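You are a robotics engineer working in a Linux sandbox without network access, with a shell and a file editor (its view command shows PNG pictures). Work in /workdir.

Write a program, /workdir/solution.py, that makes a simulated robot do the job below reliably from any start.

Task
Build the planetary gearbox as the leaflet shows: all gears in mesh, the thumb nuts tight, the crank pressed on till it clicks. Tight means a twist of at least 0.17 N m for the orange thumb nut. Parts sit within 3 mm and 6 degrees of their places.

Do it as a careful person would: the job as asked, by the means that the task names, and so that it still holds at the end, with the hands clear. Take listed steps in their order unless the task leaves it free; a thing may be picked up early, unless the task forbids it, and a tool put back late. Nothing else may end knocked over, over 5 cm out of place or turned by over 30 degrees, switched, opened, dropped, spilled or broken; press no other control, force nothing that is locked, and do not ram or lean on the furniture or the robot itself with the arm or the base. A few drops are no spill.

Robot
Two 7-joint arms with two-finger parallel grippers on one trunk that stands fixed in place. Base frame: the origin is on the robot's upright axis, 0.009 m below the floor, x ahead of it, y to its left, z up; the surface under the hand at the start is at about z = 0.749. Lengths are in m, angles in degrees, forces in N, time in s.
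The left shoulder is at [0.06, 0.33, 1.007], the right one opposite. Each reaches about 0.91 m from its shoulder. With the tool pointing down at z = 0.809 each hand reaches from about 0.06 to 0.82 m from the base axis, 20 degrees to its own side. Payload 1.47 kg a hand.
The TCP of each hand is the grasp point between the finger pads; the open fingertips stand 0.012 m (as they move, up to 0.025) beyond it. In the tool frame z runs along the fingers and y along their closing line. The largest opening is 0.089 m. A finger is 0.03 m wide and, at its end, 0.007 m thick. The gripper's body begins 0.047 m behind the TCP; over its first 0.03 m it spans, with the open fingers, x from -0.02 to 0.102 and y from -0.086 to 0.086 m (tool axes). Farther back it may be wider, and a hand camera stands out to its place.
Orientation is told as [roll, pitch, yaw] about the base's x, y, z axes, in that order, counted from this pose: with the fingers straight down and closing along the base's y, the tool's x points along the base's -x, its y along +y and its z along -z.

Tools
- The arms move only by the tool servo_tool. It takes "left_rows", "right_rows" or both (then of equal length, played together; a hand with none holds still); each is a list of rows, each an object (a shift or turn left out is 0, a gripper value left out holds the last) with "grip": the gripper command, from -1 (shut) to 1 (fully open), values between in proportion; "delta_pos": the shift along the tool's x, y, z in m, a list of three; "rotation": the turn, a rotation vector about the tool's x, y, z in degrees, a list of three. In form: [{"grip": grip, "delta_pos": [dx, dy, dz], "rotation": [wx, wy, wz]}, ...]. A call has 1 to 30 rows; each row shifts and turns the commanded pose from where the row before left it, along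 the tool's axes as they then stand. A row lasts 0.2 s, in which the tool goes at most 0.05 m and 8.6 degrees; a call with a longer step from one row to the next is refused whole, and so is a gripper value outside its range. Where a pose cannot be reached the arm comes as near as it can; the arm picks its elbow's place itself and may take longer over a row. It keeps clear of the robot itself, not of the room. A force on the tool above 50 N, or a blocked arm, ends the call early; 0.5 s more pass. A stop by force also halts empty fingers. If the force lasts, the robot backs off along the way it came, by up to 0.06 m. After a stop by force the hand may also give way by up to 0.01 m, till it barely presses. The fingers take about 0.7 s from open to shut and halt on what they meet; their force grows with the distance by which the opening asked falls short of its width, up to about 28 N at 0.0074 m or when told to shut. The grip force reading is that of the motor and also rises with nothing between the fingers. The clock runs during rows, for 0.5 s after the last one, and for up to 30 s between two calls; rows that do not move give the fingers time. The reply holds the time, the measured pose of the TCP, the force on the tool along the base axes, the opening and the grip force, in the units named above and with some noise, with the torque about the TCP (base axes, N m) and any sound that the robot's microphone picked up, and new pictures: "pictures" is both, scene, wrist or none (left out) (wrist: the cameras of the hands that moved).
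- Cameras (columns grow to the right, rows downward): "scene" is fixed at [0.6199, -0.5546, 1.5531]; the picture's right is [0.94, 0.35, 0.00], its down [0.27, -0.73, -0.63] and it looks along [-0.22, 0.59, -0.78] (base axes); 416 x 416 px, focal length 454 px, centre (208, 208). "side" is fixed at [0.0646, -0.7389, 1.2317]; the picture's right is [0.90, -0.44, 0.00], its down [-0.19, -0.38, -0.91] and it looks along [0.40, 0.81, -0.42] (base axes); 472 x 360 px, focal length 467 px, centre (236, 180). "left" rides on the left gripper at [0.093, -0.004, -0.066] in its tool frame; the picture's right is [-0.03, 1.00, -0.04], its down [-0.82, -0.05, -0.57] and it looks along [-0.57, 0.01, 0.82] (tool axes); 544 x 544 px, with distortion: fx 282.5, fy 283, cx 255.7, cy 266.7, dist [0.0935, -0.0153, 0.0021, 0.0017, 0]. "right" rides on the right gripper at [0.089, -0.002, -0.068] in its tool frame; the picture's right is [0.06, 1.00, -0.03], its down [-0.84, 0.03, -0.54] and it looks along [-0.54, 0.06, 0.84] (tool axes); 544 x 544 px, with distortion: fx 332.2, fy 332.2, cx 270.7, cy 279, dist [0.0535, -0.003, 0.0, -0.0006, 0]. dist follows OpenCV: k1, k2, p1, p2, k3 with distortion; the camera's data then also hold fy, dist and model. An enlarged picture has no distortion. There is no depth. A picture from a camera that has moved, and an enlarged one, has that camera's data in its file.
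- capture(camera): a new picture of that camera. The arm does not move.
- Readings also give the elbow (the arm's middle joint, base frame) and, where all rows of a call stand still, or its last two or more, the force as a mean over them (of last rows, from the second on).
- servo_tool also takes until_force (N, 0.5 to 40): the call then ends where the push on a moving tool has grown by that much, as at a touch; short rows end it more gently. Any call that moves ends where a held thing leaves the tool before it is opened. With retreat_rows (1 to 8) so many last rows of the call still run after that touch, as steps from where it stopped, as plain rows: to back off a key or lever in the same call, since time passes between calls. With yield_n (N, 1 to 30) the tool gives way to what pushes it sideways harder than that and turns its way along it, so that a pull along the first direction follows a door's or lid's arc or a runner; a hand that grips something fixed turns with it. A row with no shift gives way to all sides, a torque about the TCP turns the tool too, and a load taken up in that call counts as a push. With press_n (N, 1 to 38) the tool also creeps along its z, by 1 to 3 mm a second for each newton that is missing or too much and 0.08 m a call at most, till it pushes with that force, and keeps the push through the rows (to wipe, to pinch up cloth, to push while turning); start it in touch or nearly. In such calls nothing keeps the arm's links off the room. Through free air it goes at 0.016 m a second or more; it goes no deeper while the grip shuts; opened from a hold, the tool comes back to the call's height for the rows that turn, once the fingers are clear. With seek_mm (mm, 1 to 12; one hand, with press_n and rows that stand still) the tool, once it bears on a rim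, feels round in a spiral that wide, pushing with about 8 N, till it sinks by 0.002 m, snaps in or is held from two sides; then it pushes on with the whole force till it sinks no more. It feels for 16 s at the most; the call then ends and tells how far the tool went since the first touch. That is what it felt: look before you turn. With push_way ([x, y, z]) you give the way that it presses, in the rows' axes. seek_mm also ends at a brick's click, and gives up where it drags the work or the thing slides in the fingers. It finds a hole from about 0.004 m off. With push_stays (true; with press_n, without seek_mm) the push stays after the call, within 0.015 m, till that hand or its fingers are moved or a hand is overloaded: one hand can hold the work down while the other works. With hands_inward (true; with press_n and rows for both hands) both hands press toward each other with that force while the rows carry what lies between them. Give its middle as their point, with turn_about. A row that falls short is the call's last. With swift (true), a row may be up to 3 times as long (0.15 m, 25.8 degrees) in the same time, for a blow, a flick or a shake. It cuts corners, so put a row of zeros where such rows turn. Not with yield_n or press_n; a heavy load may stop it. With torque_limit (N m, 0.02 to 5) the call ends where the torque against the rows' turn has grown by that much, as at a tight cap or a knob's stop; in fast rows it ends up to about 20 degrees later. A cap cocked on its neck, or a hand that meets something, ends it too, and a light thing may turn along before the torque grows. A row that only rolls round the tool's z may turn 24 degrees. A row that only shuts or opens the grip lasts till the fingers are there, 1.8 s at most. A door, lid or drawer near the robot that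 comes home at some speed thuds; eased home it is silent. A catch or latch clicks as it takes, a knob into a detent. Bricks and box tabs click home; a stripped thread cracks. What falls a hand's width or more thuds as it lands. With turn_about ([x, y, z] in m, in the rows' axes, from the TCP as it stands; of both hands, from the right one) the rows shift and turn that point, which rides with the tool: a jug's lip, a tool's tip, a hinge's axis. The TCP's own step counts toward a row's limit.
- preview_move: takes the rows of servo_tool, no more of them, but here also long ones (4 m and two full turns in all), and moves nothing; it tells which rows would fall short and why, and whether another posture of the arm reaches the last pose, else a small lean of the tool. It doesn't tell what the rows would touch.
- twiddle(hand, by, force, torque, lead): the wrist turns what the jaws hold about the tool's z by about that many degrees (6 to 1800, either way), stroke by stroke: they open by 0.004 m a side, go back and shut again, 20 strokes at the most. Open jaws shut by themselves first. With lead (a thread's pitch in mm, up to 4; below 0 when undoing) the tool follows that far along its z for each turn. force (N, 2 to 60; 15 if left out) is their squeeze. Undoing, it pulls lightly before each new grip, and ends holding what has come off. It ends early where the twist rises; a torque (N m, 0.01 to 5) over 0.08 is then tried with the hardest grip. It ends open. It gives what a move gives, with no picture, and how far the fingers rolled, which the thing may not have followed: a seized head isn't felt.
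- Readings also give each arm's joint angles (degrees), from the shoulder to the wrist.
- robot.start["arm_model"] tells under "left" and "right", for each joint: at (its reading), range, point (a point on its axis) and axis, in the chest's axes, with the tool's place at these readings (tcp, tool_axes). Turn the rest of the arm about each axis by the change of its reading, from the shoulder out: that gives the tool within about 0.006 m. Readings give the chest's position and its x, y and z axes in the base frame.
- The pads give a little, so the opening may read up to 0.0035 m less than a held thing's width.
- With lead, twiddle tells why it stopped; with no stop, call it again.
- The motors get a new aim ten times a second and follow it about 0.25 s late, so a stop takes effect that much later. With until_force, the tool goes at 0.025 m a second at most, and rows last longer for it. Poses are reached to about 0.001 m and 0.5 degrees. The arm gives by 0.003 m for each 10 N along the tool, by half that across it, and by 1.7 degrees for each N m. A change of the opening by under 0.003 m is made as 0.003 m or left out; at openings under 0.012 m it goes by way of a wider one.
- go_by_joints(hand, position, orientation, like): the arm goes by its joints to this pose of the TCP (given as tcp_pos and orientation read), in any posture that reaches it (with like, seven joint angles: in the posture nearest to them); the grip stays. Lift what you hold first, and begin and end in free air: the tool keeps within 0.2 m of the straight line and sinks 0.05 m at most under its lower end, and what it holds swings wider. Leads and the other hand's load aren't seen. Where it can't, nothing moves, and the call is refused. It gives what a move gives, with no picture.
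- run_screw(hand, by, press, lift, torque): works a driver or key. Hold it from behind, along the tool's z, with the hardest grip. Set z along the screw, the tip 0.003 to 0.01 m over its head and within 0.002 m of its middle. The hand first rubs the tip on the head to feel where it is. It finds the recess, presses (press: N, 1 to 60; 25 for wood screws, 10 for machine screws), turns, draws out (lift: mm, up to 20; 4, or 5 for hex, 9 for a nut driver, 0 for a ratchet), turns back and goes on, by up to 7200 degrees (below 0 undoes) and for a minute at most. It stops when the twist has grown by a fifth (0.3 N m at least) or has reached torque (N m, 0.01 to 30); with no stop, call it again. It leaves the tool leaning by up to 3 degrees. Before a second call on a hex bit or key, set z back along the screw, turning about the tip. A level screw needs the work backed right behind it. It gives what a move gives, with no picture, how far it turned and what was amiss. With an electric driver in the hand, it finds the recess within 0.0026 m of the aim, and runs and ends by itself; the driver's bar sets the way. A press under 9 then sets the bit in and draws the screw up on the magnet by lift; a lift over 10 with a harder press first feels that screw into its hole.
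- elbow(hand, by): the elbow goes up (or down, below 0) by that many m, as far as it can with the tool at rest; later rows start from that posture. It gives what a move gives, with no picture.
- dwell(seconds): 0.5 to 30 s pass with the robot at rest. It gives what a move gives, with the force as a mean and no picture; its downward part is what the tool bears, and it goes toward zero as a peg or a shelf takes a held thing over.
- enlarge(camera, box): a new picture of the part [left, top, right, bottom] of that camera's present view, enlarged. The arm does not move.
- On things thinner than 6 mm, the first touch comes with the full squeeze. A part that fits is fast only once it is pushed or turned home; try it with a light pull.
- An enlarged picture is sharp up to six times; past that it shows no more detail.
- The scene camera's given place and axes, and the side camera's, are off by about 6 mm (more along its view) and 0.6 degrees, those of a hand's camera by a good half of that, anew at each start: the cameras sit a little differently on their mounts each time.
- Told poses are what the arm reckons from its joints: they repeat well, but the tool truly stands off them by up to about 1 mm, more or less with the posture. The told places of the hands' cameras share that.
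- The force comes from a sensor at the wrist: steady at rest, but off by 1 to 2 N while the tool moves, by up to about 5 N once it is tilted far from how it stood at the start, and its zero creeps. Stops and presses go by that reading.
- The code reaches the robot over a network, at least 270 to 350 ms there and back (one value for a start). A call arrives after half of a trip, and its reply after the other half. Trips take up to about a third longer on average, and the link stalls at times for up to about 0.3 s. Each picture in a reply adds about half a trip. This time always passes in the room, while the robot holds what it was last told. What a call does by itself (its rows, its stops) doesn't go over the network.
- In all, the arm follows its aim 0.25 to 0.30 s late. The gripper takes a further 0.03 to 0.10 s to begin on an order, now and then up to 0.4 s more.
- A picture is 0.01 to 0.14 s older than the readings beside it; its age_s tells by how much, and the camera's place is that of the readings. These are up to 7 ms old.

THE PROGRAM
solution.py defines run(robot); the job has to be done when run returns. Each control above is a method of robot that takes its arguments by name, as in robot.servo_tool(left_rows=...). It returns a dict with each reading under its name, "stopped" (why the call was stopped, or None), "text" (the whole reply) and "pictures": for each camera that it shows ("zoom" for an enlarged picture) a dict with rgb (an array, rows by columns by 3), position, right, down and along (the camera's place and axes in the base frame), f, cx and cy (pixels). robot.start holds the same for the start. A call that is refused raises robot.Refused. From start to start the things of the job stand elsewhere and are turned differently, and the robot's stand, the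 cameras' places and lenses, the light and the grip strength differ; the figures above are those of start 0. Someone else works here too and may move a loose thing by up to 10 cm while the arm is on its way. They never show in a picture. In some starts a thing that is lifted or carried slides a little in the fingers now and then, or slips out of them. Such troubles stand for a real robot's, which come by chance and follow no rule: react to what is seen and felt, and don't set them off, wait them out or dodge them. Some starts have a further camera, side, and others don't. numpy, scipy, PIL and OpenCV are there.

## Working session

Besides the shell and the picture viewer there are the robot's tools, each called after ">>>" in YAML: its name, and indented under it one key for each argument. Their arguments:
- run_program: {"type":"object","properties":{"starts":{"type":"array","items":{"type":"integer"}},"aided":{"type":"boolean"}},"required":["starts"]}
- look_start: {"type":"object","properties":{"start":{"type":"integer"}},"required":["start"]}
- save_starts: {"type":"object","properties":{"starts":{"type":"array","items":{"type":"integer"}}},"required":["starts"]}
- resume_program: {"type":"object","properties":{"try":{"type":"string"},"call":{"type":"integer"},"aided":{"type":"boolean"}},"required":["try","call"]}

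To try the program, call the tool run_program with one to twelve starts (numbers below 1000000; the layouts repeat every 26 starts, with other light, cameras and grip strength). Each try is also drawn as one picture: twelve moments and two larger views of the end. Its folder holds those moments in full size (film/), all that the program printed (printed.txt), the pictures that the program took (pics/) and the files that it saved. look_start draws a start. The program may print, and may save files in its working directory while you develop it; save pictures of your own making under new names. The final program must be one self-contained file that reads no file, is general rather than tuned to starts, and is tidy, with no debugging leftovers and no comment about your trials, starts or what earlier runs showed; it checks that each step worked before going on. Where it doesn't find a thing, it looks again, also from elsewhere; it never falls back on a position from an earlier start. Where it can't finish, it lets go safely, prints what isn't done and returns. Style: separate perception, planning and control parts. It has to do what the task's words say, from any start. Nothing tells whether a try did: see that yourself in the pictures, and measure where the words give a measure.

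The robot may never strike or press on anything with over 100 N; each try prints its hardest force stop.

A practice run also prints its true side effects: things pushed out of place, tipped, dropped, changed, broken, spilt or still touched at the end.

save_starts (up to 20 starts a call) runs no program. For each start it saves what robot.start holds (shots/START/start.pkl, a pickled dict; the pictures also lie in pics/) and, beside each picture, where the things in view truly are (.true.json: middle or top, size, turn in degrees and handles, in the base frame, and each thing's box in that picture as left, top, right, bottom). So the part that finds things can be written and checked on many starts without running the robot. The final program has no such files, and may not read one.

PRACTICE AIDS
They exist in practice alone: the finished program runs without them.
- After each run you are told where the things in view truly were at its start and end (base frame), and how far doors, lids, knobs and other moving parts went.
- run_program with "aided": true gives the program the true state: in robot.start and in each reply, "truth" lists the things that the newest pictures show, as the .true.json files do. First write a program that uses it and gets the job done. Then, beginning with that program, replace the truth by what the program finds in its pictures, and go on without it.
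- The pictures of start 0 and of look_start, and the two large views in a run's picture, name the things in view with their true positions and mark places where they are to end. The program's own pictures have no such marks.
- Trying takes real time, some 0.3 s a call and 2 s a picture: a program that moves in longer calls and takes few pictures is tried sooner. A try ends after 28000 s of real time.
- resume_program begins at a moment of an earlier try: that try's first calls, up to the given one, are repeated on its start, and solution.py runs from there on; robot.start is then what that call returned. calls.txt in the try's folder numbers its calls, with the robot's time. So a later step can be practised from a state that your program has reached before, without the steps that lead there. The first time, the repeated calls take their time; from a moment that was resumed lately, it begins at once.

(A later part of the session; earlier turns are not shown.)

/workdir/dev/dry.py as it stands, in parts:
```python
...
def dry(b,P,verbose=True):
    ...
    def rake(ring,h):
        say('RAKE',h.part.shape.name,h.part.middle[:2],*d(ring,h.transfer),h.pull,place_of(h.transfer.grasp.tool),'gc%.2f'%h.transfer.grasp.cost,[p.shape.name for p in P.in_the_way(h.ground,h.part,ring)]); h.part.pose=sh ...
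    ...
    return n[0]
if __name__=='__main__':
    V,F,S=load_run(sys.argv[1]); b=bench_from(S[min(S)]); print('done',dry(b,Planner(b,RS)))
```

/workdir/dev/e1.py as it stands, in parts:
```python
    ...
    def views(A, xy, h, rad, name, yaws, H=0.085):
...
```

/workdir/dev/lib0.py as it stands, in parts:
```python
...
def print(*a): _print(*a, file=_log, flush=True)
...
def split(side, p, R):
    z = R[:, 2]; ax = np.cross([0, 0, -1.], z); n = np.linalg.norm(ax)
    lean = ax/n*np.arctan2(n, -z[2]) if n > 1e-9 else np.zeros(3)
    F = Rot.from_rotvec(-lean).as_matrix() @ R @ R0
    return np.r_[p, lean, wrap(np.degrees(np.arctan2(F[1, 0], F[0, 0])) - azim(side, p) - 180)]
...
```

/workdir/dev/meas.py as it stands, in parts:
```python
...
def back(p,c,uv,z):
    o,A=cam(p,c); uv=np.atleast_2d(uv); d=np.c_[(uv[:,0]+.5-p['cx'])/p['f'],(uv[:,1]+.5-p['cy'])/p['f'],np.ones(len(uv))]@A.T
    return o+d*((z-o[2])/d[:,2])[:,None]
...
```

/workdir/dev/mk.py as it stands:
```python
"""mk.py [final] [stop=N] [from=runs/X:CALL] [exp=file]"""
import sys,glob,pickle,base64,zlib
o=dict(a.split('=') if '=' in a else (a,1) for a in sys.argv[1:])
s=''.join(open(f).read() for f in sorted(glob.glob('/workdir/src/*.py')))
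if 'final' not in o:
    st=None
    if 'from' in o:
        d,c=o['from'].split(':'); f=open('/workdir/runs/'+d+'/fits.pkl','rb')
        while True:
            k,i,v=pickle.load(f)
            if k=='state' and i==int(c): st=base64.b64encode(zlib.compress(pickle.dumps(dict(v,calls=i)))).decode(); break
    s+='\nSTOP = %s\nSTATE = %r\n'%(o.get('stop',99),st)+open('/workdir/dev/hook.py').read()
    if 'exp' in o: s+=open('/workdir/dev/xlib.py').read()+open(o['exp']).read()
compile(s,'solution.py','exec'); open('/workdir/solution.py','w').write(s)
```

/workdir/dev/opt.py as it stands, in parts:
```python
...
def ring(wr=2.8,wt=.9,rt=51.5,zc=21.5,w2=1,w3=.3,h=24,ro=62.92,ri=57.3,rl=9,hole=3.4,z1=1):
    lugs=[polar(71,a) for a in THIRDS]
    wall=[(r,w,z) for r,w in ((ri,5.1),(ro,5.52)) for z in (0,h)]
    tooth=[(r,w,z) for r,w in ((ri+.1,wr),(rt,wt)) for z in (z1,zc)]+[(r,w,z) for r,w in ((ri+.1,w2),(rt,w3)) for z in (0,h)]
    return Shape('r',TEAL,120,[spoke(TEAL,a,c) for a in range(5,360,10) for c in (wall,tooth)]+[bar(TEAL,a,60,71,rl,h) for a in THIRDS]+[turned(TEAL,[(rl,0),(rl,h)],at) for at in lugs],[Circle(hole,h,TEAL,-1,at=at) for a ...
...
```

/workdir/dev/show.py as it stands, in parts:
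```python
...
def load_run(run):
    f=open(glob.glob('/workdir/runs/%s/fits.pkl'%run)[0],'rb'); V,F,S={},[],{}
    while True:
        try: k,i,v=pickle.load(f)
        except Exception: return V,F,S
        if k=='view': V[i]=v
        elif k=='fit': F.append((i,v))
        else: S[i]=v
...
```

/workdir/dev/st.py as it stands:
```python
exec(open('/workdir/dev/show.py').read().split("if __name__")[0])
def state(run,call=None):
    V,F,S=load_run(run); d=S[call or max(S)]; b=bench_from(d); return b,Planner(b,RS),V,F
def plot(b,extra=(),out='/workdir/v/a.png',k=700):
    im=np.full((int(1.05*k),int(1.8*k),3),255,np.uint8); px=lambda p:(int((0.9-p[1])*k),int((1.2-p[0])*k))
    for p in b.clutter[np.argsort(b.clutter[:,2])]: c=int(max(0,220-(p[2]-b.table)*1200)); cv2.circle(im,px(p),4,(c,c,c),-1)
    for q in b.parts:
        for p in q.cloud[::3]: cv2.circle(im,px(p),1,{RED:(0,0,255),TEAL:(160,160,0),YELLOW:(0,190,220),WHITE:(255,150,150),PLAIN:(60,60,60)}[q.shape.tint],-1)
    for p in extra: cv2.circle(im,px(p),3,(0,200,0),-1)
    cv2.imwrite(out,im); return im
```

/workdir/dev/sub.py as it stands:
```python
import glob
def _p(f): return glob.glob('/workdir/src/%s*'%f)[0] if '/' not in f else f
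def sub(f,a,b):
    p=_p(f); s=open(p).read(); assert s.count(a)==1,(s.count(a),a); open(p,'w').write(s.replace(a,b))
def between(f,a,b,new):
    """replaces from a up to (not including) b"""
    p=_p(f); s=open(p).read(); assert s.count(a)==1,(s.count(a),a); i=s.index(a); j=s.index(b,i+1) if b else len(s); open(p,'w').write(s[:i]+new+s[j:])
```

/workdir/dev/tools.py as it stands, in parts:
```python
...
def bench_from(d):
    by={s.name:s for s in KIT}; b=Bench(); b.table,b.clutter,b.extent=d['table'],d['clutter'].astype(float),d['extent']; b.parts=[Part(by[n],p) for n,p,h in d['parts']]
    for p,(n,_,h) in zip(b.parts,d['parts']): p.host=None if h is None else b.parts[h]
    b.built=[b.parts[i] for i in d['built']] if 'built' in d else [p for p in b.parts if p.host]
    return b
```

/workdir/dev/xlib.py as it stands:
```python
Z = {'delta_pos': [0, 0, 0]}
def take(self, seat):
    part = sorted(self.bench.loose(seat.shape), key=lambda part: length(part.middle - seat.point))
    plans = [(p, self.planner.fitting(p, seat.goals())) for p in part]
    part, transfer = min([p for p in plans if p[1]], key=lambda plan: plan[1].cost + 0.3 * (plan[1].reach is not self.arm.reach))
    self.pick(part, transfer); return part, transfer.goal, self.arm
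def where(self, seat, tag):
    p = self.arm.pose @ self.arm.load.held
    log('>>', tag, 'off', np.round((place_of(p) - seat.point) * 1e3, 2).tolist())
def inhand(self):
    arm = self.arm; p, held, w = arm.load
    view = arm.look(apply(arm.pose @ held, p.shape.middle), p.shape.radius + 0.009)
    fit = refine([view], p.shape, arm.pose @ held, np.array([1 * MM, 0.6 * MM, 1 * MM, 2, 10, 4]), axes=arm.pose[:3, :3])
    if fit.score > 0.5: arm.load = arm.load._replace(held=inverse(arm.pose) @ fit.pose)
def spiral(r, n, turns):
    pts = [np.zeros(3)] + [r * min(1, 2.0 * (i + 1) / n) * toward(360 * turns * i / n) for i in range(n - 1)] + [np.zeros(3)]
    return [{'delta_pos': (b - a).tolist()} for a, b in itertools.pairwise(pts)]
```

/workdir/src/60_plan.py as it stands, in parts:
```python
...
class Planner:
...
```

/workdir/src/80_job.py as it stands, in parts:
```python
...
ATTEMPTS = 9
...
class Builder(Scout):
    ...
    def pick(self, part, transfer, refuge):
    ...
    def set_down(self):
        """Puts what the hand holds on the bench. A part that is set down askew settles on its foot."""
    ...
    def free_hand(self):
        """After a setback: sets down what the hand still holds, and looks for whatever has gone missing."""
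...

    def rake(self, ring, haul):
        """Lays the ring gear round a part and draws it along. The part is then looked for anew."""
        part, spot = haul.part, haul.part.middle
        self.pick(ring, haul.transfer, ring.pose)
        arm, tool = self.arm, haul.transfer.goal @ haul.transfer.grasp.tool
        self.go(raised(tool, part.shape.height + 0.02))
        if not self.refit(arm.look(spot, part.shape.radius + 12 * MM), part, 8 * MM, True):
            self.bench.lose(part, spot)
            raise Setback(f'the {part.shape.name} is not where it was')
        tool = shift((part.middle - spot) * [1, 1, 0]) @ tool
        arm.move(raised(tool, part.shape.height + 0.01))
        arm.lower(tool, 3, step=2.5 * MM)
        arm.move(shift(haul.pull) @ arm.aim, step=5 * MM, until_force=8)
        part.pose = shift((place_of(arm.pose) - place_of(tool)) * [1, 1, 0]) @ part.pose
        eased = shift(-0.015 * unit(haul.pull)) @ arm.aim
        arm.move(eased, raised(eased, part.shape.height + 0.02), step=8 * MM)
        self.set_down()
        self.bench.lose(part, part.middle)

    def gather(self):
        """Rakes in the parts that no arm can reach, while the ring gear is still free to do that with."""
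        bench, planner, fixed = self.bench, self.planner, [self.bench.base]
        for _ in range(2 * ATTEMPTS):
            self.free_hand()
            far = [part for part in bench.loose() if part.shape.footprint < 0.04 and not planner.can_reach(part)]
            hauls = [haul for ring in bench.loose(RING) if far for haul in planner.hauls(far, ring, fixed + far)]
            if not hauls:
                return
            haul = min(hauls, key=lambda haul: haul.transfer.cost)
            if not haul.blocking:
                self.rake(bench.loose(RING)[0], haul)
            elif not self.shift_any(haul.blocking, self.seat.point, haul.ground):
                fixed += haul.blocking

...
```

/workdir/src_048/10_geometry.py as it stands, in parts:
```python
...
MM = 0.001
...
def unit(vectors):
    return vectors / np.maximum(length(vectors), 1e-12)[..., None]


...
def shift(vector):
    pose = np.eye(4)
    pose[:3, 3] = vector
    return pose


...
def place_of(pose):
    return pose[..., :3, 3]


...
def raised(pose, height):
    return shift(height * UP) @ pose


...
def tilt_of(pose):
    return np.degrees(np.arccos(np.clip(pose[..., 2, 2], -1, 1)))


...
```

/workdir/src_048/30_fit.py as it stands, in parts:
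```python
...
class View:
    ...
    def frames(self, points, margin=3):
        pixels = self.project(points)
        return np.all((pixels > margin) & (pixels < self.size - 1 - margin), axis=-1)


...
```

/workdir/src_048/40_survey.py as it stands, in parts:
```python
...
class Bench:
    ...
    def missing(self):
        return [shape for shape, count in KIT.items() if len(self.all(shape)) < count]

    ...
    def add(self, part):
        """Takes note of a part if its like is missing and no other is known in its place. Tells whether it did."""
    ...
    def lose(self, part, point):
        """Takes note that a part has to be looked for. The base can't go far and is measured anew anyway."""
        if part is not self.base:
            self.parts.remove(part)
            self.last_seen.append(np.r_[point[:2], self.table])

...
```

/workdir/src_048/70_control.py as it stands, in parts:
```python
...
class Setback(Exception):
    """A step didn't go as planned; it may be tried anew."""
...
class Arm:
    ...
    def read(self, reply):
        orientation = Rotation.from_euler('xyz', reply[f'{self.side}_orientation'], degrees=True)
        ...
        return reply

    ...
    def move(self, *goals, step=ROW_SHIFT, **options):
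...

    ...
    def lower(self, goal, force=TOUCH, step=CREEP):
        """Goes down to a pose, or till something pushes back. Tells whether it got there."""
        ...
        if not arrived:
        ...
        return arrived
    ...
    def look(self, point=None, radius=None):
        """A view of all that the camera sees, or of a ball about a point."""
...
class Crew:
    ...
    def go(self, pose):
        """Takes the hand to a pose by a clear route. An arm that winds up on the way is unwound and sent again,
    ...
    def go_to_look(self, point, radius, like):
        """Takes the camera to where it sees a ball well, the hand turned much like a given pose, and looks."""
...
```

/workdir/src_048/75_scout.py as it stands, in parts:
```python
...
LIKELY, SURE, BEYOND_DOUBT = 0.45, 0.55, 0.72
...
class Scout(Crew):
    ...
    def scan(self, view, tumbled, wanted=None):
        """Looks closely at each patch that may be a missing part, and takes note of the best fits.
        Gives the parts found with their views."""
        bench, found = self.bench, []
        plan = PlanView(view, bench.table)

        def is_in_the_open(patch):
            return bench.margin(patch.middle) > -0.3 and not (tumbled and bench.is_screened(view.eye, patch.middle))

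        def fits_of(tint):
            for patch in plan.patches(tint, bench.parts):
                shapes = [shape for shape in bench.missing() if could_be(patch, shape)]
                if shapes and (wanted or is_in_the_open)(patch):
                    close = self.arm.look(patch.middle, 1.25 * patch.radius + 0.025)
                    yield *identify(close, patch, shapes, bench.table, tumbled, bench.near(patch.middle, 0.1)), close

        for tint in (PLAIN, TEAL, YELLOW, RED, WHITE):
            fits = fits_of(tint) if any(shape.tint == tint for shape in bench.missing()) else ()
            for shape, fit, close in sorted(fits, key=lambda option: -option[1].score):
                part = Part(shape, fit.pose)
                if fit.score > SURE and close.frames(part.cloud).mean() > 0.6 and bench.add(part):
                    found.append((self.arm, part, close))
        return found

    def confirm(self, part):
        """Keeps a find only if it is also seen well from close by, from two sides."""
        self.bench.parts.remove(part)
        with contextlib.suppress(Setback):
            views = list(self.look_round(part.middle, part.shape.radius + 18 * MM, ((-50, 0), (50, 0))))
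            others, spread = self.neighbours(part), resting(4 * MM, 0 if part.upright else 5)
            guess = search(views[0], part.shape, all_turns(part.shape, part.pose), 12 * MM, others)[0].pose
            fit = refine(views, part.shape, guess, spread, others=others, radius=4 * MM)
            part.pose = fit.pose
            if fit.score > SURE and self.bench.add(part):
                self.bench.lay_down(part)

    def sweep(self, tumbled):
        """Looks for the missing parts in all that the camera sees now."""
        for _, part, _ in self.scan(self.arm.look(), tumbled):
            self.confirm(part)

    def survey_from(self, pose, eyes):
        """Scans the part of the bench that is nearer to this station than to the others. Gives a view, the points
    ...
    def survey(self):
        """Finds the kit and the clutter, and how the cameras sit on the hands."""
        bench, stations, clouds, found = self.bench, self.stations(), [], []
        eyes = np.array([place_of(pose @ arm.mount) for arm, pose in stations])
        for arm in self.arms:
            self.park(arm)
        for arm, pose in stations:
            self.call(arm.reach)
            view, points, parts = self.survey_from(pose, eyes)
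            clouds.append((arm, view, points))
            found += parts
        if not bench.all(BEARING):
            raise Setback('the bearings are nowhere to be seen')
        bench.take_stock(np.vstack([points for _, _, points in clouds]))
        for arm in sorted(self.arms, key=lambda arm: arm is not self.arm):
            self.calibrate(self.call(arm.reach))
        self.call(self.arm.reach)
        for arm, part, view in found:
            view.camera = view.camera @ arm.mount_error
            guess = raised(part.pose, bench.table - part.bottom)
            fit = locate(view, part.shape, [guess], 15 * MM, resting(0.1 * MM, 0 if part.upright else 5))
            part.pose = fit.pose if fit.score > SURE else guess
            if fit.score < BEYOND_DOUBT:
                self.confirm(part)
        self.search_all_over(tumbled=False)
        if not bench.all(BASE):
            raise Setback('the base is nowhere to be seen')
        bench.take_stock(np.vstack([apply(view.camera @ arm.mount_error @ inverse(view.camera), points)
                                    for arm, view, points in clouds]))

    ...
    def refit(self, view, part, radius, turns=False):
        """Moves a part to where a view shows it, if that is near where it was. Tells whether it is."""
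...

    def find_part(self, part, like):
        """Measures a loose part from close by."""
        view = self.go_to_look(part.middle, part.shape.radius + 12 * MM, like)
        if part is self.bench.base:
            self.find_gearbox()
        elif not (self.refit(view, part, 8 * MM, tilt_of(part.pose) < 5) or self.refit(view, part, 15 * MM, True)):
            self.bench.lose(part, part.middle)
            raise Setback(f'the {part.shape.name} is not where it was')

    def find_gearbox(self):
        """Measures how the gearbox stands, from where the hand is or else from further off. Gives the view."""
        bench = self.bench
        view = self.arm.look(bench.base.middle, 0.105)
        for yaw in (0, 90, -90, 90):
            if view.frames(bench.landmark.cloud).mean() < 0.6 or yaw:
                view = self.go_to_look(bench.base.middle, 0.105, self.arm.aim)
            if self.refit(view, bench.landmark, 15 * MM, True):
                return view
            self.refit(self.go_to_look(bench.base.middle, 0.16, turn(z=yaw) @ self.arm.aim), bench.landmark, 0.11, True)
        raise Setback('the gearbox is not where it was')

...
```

View /workdir/runs/050_start42/film.png

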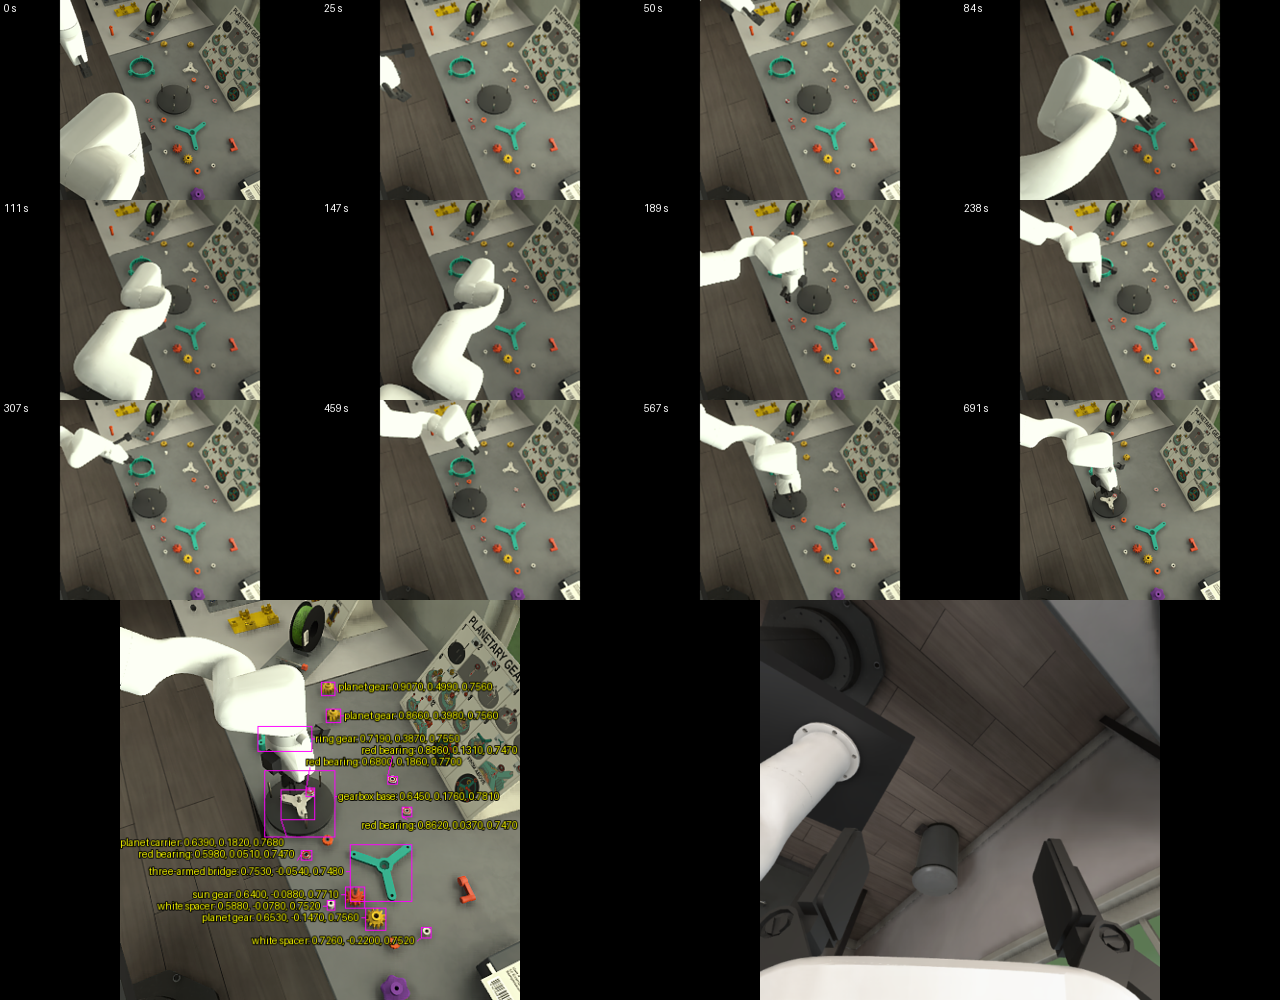

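```bash
cd /workdir; W=175 dev/L 050_42 171 205 "." | cut -c1-175 | head -70
```

```text
171 l 1 [642.3 176.5 48.3] [0.1 15.2 166.] F [-0.2 0.3 0.2] g14.0
171 GATHER
171 RAKE ring gear(710.5 393.1 0.0 y64.1 t0.0) 
171 PICK ring gear(710.5 393.1 0.0 y64.1 t0.0) T(L c7.6 open32 goal(895.4 23.6 1.5 y47.9 t0.0)) (710.5 393.1 0.0 y64.1 t0.0)
171 FIND_PART ring gear(710.5 393.1 0.0 y64.1 t0.0) (623.5 386.8 38.0 y4.1 t40.0)
172 l 8 [639.9 382. 124.] [0.1 39.9 -175.6] F [0.1 0.4 0.] T-0.08 g14.0
173 fit ring gear (709.9 393.8 0.1 y64.1 t0.0) d [-0.5 0.7 0.1] dy-0.0 s0.93
174 l 1 [638.7 383.6 124.1] [0.2 39.9 -175.6] F [0.1 0.3 -0.1] T-0.07 g32.0
175 l 3 [622.3 388.4 63.9] [0.1 39.9 -175.6] F [0. 0.5 0.4] T-0.09 g32.0
176 l 6 uf4 [622.8 387.9 38.4] [0.1 39.9 -175.6] F [0.1 0.4 0.1] T-0.08 g32.0
177 l 1 [622. 388.5 38.2] [0.1 39.9 -176.1] F [0. 0.4 0.1] T-0.10 g18.0
177 FIND_LOAD [0. 0. 0. 0.3 0.3 4.]
178 fit ring gear (709.9 393.6 0.4 y63.3 t0.1) d [0.1 -0.7 0.5] dy-0.5 s0.95
179 l 19 [809.2 42.3 66.] [-0.4 40.2 167.7] F [-0.2 0.5 -0.2] T-0.11 g18.0
180 fit bearing (925.3 30.6 -0.0 y-22.9 t0.0) d [-0. 0.1 -0.] dy0.0 s0.96
181 l 1 [809.4 42.1 56.] [-0.4 40.1 167.7] F [-0.1 0.4 -0.6] T-0.08 g18.0
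182 l 7 uf3 [810.1 42.4 39.3] [-0.3 40.2 167.8] F [-0.1 0.6 0.6] T-0.10 g18.0
183 l 16 uf8 [735.2 58.5 39.4] [0.2 39.9 168.1] F [0.3 0.8 -0.8] T-0.10 g18.0
184 l 6 [749.8 55.6 66.2] [0.2 39.9 168.1] F [0. 0.3 -0.9] T-0.06 g18.0
184 SET_DOWN
185 l 17 [622.8 387.5 68.6] [0.1 40. -175.6] F [0. 0.6 0.2] T-0.05 g18.0
186 l 13 uf3 [623.8 387.5 38.1] [0.1 40. -175.5] F [-0.4 0.5 0.4] T-0.08 g18.0 @13: TOUCH
186 LET_GO 0.0070
187 l 1 [623.3 386.7 38.2] [0.1 40. -175.5] F [0.1 0.6 0.3] T-0.10 g25.2
187 SEARCH
187 LOOK_ROUND [0.9 0. 0.7] 0.1500 ((110, 0), (0, 0), (0, 20), (-110, 0))
188 l 12 [754. 26.5 245.1] [-0.3 40. -170.] F [0.3 0.5 0.3] T-0.07 g25.2
191 fit bearing (1144.1 -46.0 -7.2 y-1.3 t0.0) d [13.1 4. -7.2] dy-0.0 s0.34
191 fit bearing (1132.2 -51.3 14.8 y165.2 t87.7) d [1.2 -4.8 3.7] dy0.0 s0.87
192 fit bearing (1131.3 222.8 5.9 y-3.6 t0.0) d [0.3 -0.2 5.9] dy0.0 s0.23
192 fit bearing (1131.1 223.1 10.9 y75.1 t88.4) d [0.1 -3.4 -0.1] dy-0.0 s0.23
193 fit bearing (1096.2 -22.1 0.7 y-15.3 t0.0) d [-4.8 12.9 0.7] dy-0.0 s0.18
193 fit bearing (1090.9 -21.6 14.5 y156.2 t85.8) d [-10.1 9.9 3.5] dy-0.0 s0.53
194 fit bearing (863.4 35.6 -4.1 y-3.2 t0.0) d [2.4 0.1 -4.1] dy-0.0 s0.75
194 fit bearing (858.9 36.3 7.1 y75.5 t89.3) d [-2.1 -2.7 -3.9] dy0.0 s0.28
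194 CONFIRM bearing(1132.2 -51.3 14.8 y165.2 t87.7)
194 LOOK_ROUND [1.1 -0. 0.8] 0.0295 ((-50, 0), (50, 0))
194 SETBACK there is no place to look from
195 l 5 [756.4 77.6 245.7] [-0.2 40.2 160.2] F [0.2 0.7 0.1] T-0.11 g25.2
198 fit bearing (1135.7 -58.9 -0.6 y-18.2 t0.0) d [6.2 0.1 -0.6] dy-0.0 s0.28
198 fit bearing (1133.9 -65.5 12.6 y167.2 t88.6) d [4.4 -10. 1.6] dy-0.0 s0.93
199 fit bearing (1140.7 216.8 -0.4 y5.4 t0.0) d [12.7 2.8 -0.4] dy0.0 s0.21
199 fit bearing (1136.8 212.0 10.6 y-104.6 t88.6) d [8.8 -5.5 -0.4] dy-0.0 s0.29
200 fit bearing (1095.5 -33.4 0.3 y-5.7 t0.0) d [-5.5 12.1 0.3] dy0.0 s0.24
200 fit bearing (1095.6 -33.0 7.2 y151.0 t88.6) d [-5.4 9. -3.9] dy-0.0 s0.48
201 fit bearing (863.2 35.4 -4.2 y2.9 t0.0) d [2.2 -0.1 -4.2] dy0.0 s0.72
201 fit bearing (865.2 35.0 8.6 y-104.2 t88.7) d [4.2 -4. -2.4] dy-0.0 s0.30
201 CONFIRM bearing(863.2 35.4 -4.2 y2.9 t0.0)
201 LOOK_ROUND [0.9 0. 0.7] 0.0295 ((-50, 0), (50, 0))
202 l 5 [792. 71.9 77.1] [0.1 19.8 149.7] F [-0.3 0. -0.1] g25.2
204 l 3 [783.9 47.1 77.4] [0.1 20. 169.9] F [-0.3 0.3 0.2] g25.2
205 fit [203, 205] bearing (862.2 36.1 -1.8 y9.3 t0.0) d [0.1 -0.1 2.4] dy0.0 s0.97
205 SEARCH_ALL_OVER
205 SEARCH
205 LOOK_ROUND [0.6 0.2 0.7] 0.1500 ((120, 0), (0, 0), (-120, 0))
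205 SEARCH_ALL_OVER
205 SHIFT_ANY [0.6 0.2 0.8] [[1. 0.2 0.7]
205 SHIFT_PART thumb nut(909.1 186.8 -0.0 y11.9 t0.0) T(L c5.0 open38 goal(700.0 290.0 0.0 y11.9 t0.0))
205 PICK thumb nut(909.1 186.8 -0.0 y11.9 t0.0) T(L c5.0 open38 goal(700.0 290.0 0.0 y11.9 t0.0)) (700.0 290.0 0.0 y11.9 t0.0)
205 FIND_PART thumb nut(909.1 186.8 -0.0 y11.9 t0.0) (901.3 187.2 32.4 y-3.1 t45.0)
```

```bash
cd /workdir && W=175 dev/L 050_42 252 272 "." | cut -c1-175 | head -40
```

```text
252 l 1 [706.2 399.4 32.] [0. 35. -173.7] F [0.4 0.6 0.] T-0.09 g21.6
252 RAKE ring gear(712.5 393.7 0.0 y63.9 t0.0) 
252 PICK ring gear(712.5 393.7 0.0 y63.9 t0.0) T(L c9.6 open32 goal(1018.6 402.7 1.5 y65.0 t0.0)) (712.5 393.7 0.0 y63.9 t0.0)
252 FIND_PART ring gear(712.5 393.7 0.0 y63.9 t0.0) (625.1 387.7 35.7 y3.9 t55.0)
253 l 4 [640.9 385.4 123.7] [-0.2 39.9 -176.2] F [0.1 1. -0.1] T-0.11 g21.6
254 fit ring gear (712.6 392.9 0.1 y63.7 t0.0) d [0.1 -0.8 0.1] dy-0.2 s0.94
255 l 1 [641. 385.4 124.] [-0.2 39.9 -176.2] F [0.2 0.8 -0.2] T-0.10 g31.6
256 l 4 [625. 386.7 63.8] [-0.3 55. -176.5] F [0.3 0.6 0.3] T-0.10 g31.6
257 l 6 uf4 [625.5 387.2 35.3] [-0.3 55. -176.5] F [0.4 0.3 0.2] T-0.07 g31.6
258 l 1 [625.5 387.3 35.4] [-0.3 55. -176.5] F [0.4 0.3 0.4] T-0.08 g18.0
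258 FIND_LOAD [0. 0. 0. 0.3 0.3 4.]
259 fit ring gear (712.5 393.0 0.4 y63.8 t0.1) d [-0.1 -0.1 0.3] dy0.0 s0.93
260 l 14 [931.7 395.7 82.] [0.1 54.8 -175.] F [0.5 0.9 -1.2] T-0.14 g18.0
261 fit planet gear (1039.9 416.5 -0.0 y4.9 t0.0) d [-1.4 0.7 -0.] dy-0.0 s0.91
262 l 1 [930.2 395.5 72.4] [0.1 54.9 -175.1] F [0.3 0.8 -0.5] T-0.15 g18.0
263 l 15 uf3 [929.8 395.5 36.5] [0.2 54.9 -175.] F [-0.6 0.7 0.2] T-0.17 g18.0
264 l 29 uf8 [785.8 382.7 36.6] [0.2 54.8 -175.] F [0.6 1. -0.8] T-0.15 g18.0
265 l 10 uf8 [735.5 379.1 36.6] [0.1 54.8 -175.] F [0.2 0.7 -0.7] T-0.13 g18.0
266 l 8 [750.8 380.1 82.] [0.1 54.7 -175.1] F [0.3 0.8 -0.8] T-0.13 g18.0
266 SET_DOWN
267 l 9 [625.6 387.5 65.4] [-0.3 55.3 -176.2] F [0.5 0.8 -0.4] T-0.13 g18.0
268 l 13 uf3 [625.7 387.9 36.6] [-0.4 55.4 -176.2] F [0.5 1.5 2.1] T-0.13 g18.0
268 LET_GO 0.0070
269 l 1 [625.5 387.9 34.6] [0.3 55.1 -175.6] F [0.3 0.8 0.1] T-0.14 g25.2
269 SEARCH
269 LOOK_ROUND [0.8 0.4 0.7] 0.1500 ((120, 0), (0, 0), (-120, 0))
270 l 7 [757.6 355.4 245.9] [-0.1 39.9 -154.8] F [0.1 0.5 0.] T-0.06 g25.2
270 UNWIND
271 l 10 [660.2 330.8 377.8] [0.1 39.9 -179.7] F [-0.1 0.6 0.2] T-0.09 g25.2
272 go_by l 0 {'position': [0.75, 0.33030000000000004, 1.1500000000000001], 'orientation': [0.0, 40.00000000000001, 180.0], 'like': [0, 20, 0, 85, 0, 35, 0]} [750.2 330.5 407.
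```

```bash
cd /workdir && python3 - <<'E'
exec(open('/workdir/dev/sub.py').read())
sub('75','''        Gives the parts found with their views."""''','''        Gives all parts that fit well with their views, also those beyond the kit's number."""''')
sub('75','''                if fit.score > SURE and close.frames(part.cloud).mean() > 0.6 and bench.add(part):
                    found.append((self.arm, part, close))''','''                if fit.score > SURE and close.frames(part.cloud).mean() > 0.6:
                    bench.add(part)
                    found.append((part, close))''')
sub('75','''        """Keeps a find only if it is also seen well from close by, from two sides."""
        self.bench.parts.remove(part)
''','''        """Takes note of a find if it is also seen well from close by, from two sides, as a picture of it is not."""
''')
sub('75','''        for _, part, _ in self.scan(self.arm.look(), tumbled):
            self.confirm(part)
''','''        for part, _ in self.scan(self.arm.look(), tumbled):
            if part in self.bench.parts:
                self.bench.parts.remove(part)
            if part.shape in self.bench.missing():
                self.confirm(part)
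''')
sub('75','''            view, points, parts = self.survey_from(pose, eyes)
            clouds.append((arm, view, points))
            found += parts
''','''            view, points, finds = self.survey_from(pose, eyes)
            clouds.append((arm, view, points))
            found += [(arm, part, close) for part, close in finds if part in bench.parts]
''')
sub('75','''            if fit.score < BEYOND_DOUBT:
                self.confirm(part)''','''            if fit.score < BEYOND_DOUBT:
                bench.parts.remove(part)
                self.confirm(part)''')
between('75','    def find_part(self','    def find_gearbox','''    def check_place(self, view, part):
        """Measures a loose part in a view; if it is not seen near its place, it has to be looked for."""
        if not (self.refit(view, part, 8 * MM, tilt_of(part.pose) < 5) or self.refit(view, part, 15 * MM, True)):
            self.bench.lose(part, part.middle)
            raise Setback(f'the {part.shape.name} is not where it was')

    def find_part(self, part, like):
        """Measures a part from close by, before it is picked up."""
        view = self.go_to_look(part.middle, part.shape.radius + 12 * MM, like)
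        if part is self.bench.base:
            self.find_gearbox()
        else:
            self.check_place(view, part)

''')
between('80','    def rake(self','    def gather','''    def rake(self, ring, haul):
        """Lays the ring gear round a part, draws it along and puts the ring gear back."""
        part, spot, clear = haul.part, haul.part.middle, haul.part.shape.height + 0.02
        self.pick(ring, haul.transfer, ring.pose)
        arm, tool = self.arm, haul.transfer.goal @ haul.transfer.grasp.tool
        self.go(raised(tool, clear))
        self.check_place(arm.look(spot, part.shape.radius + 12 * MM), part)
        tool = shift((part.middle - spot) * [1, 1, 0]) @ tool
        arm.move(raised(tool, clear - 0.01))
        arm.lower(tool, 3, step=2.5 * MM)
        arm.move(shift(haul.pull) @ arm.aim, step=5 * MM, until_force=8)
        eased = shift(-0.012 * unit(haul.pull)) @ arm.aim
        arm.move(eased, raised(eased, clear), step=8 * MM)
        part.pose = shift((place_of(eased) - place_of(tool)) * [1, 1, 0]) @ part.pose
        self.check_place(arm.look(part.middle, part.shape.radius + 25 * MM), part)
        self.set_down()

''')
sub('80','''        for _ in range(2 * ATTEMPTS):
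            self.free_hand()
            far =''','''        for _ in range(2 * ATTEMPTS):
            far =''')
E
cat > dev/dryall.py <<'E'
import sys; sys.argv=sys.argv; runs=sys.argv[1:]
src=open('/workdir/dev/dry.py').read().split("if __name__")[0]; exec(src)
for r in runs:
    try:
        V,F,S=load_run(r); b=bench_from(S[min(S)]); t=time.time(); print(r,dry(b,Planner(b,RS),False),'%.0fs'%(time.time()-t),end=' | ',flush=True)
    except Exception as e: print(r,'FAIL',repr(e)[:80],end=' | ',flush=True)
E
ls runs | grep -E "^04[3568]_" > /tmp/rs.txt; (head -23 /tmp/rs.txt | xargs timeout 550 python3 dev/dryall.py > /tmp/d1.txt 2>&1 &) ; tail -n +24 /tmp/rs.txt | xargs timeout 550 python3 dev/dryall.py > /tmp/d2.txt 2>&1; sleep 20; cat /tmp/d1.txt /tmp/d2.txt | sed 's/_start/:/g'
```

```text
043:19 2 20s | 043:20 4 17s | 043:23 5 23s | 043:26 2 26s | 043:27 3 13s | 043:28 3 16s | 043:29 3 20s | 043:31 3 15s | 043:32 3 17s | 043:36 9 21s | 043:38 3 18s | 043:59 3 17s | 045:30 1 16s | 045:34 2 17s | 045:35 2 14s | 045:39 5 18s | 045:40 1 18s | 045:42 20 88s | 045:43 1 15s | 046:39 5 19s | 046:40 1 18s | 046:44 1 13s | 046:45 2 20s | 046:46 4 18s | 046:49 4 18s | 046:51 3 22s | 046:53 FAIL ValueError('min() iterable argument is empty') | 046:54 3 17s | 046:55 3 20s | 046:57 3 16s | 048:52 2 27s | 048:53 3 12s | 048:56 1 17s | 048:61 4 16s | 048:62 9 20s | 048:63 2 20s | 048:64 4 22s | 048:65 6 20s | 048:66 1 15s | 048:67 2 16s | 048:69 1 15s | 048:77 3 20s | 
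```

```bash
cd /workdir && python3 dev/mk.py && cp -r src src_051
```

```text
(no output)
```

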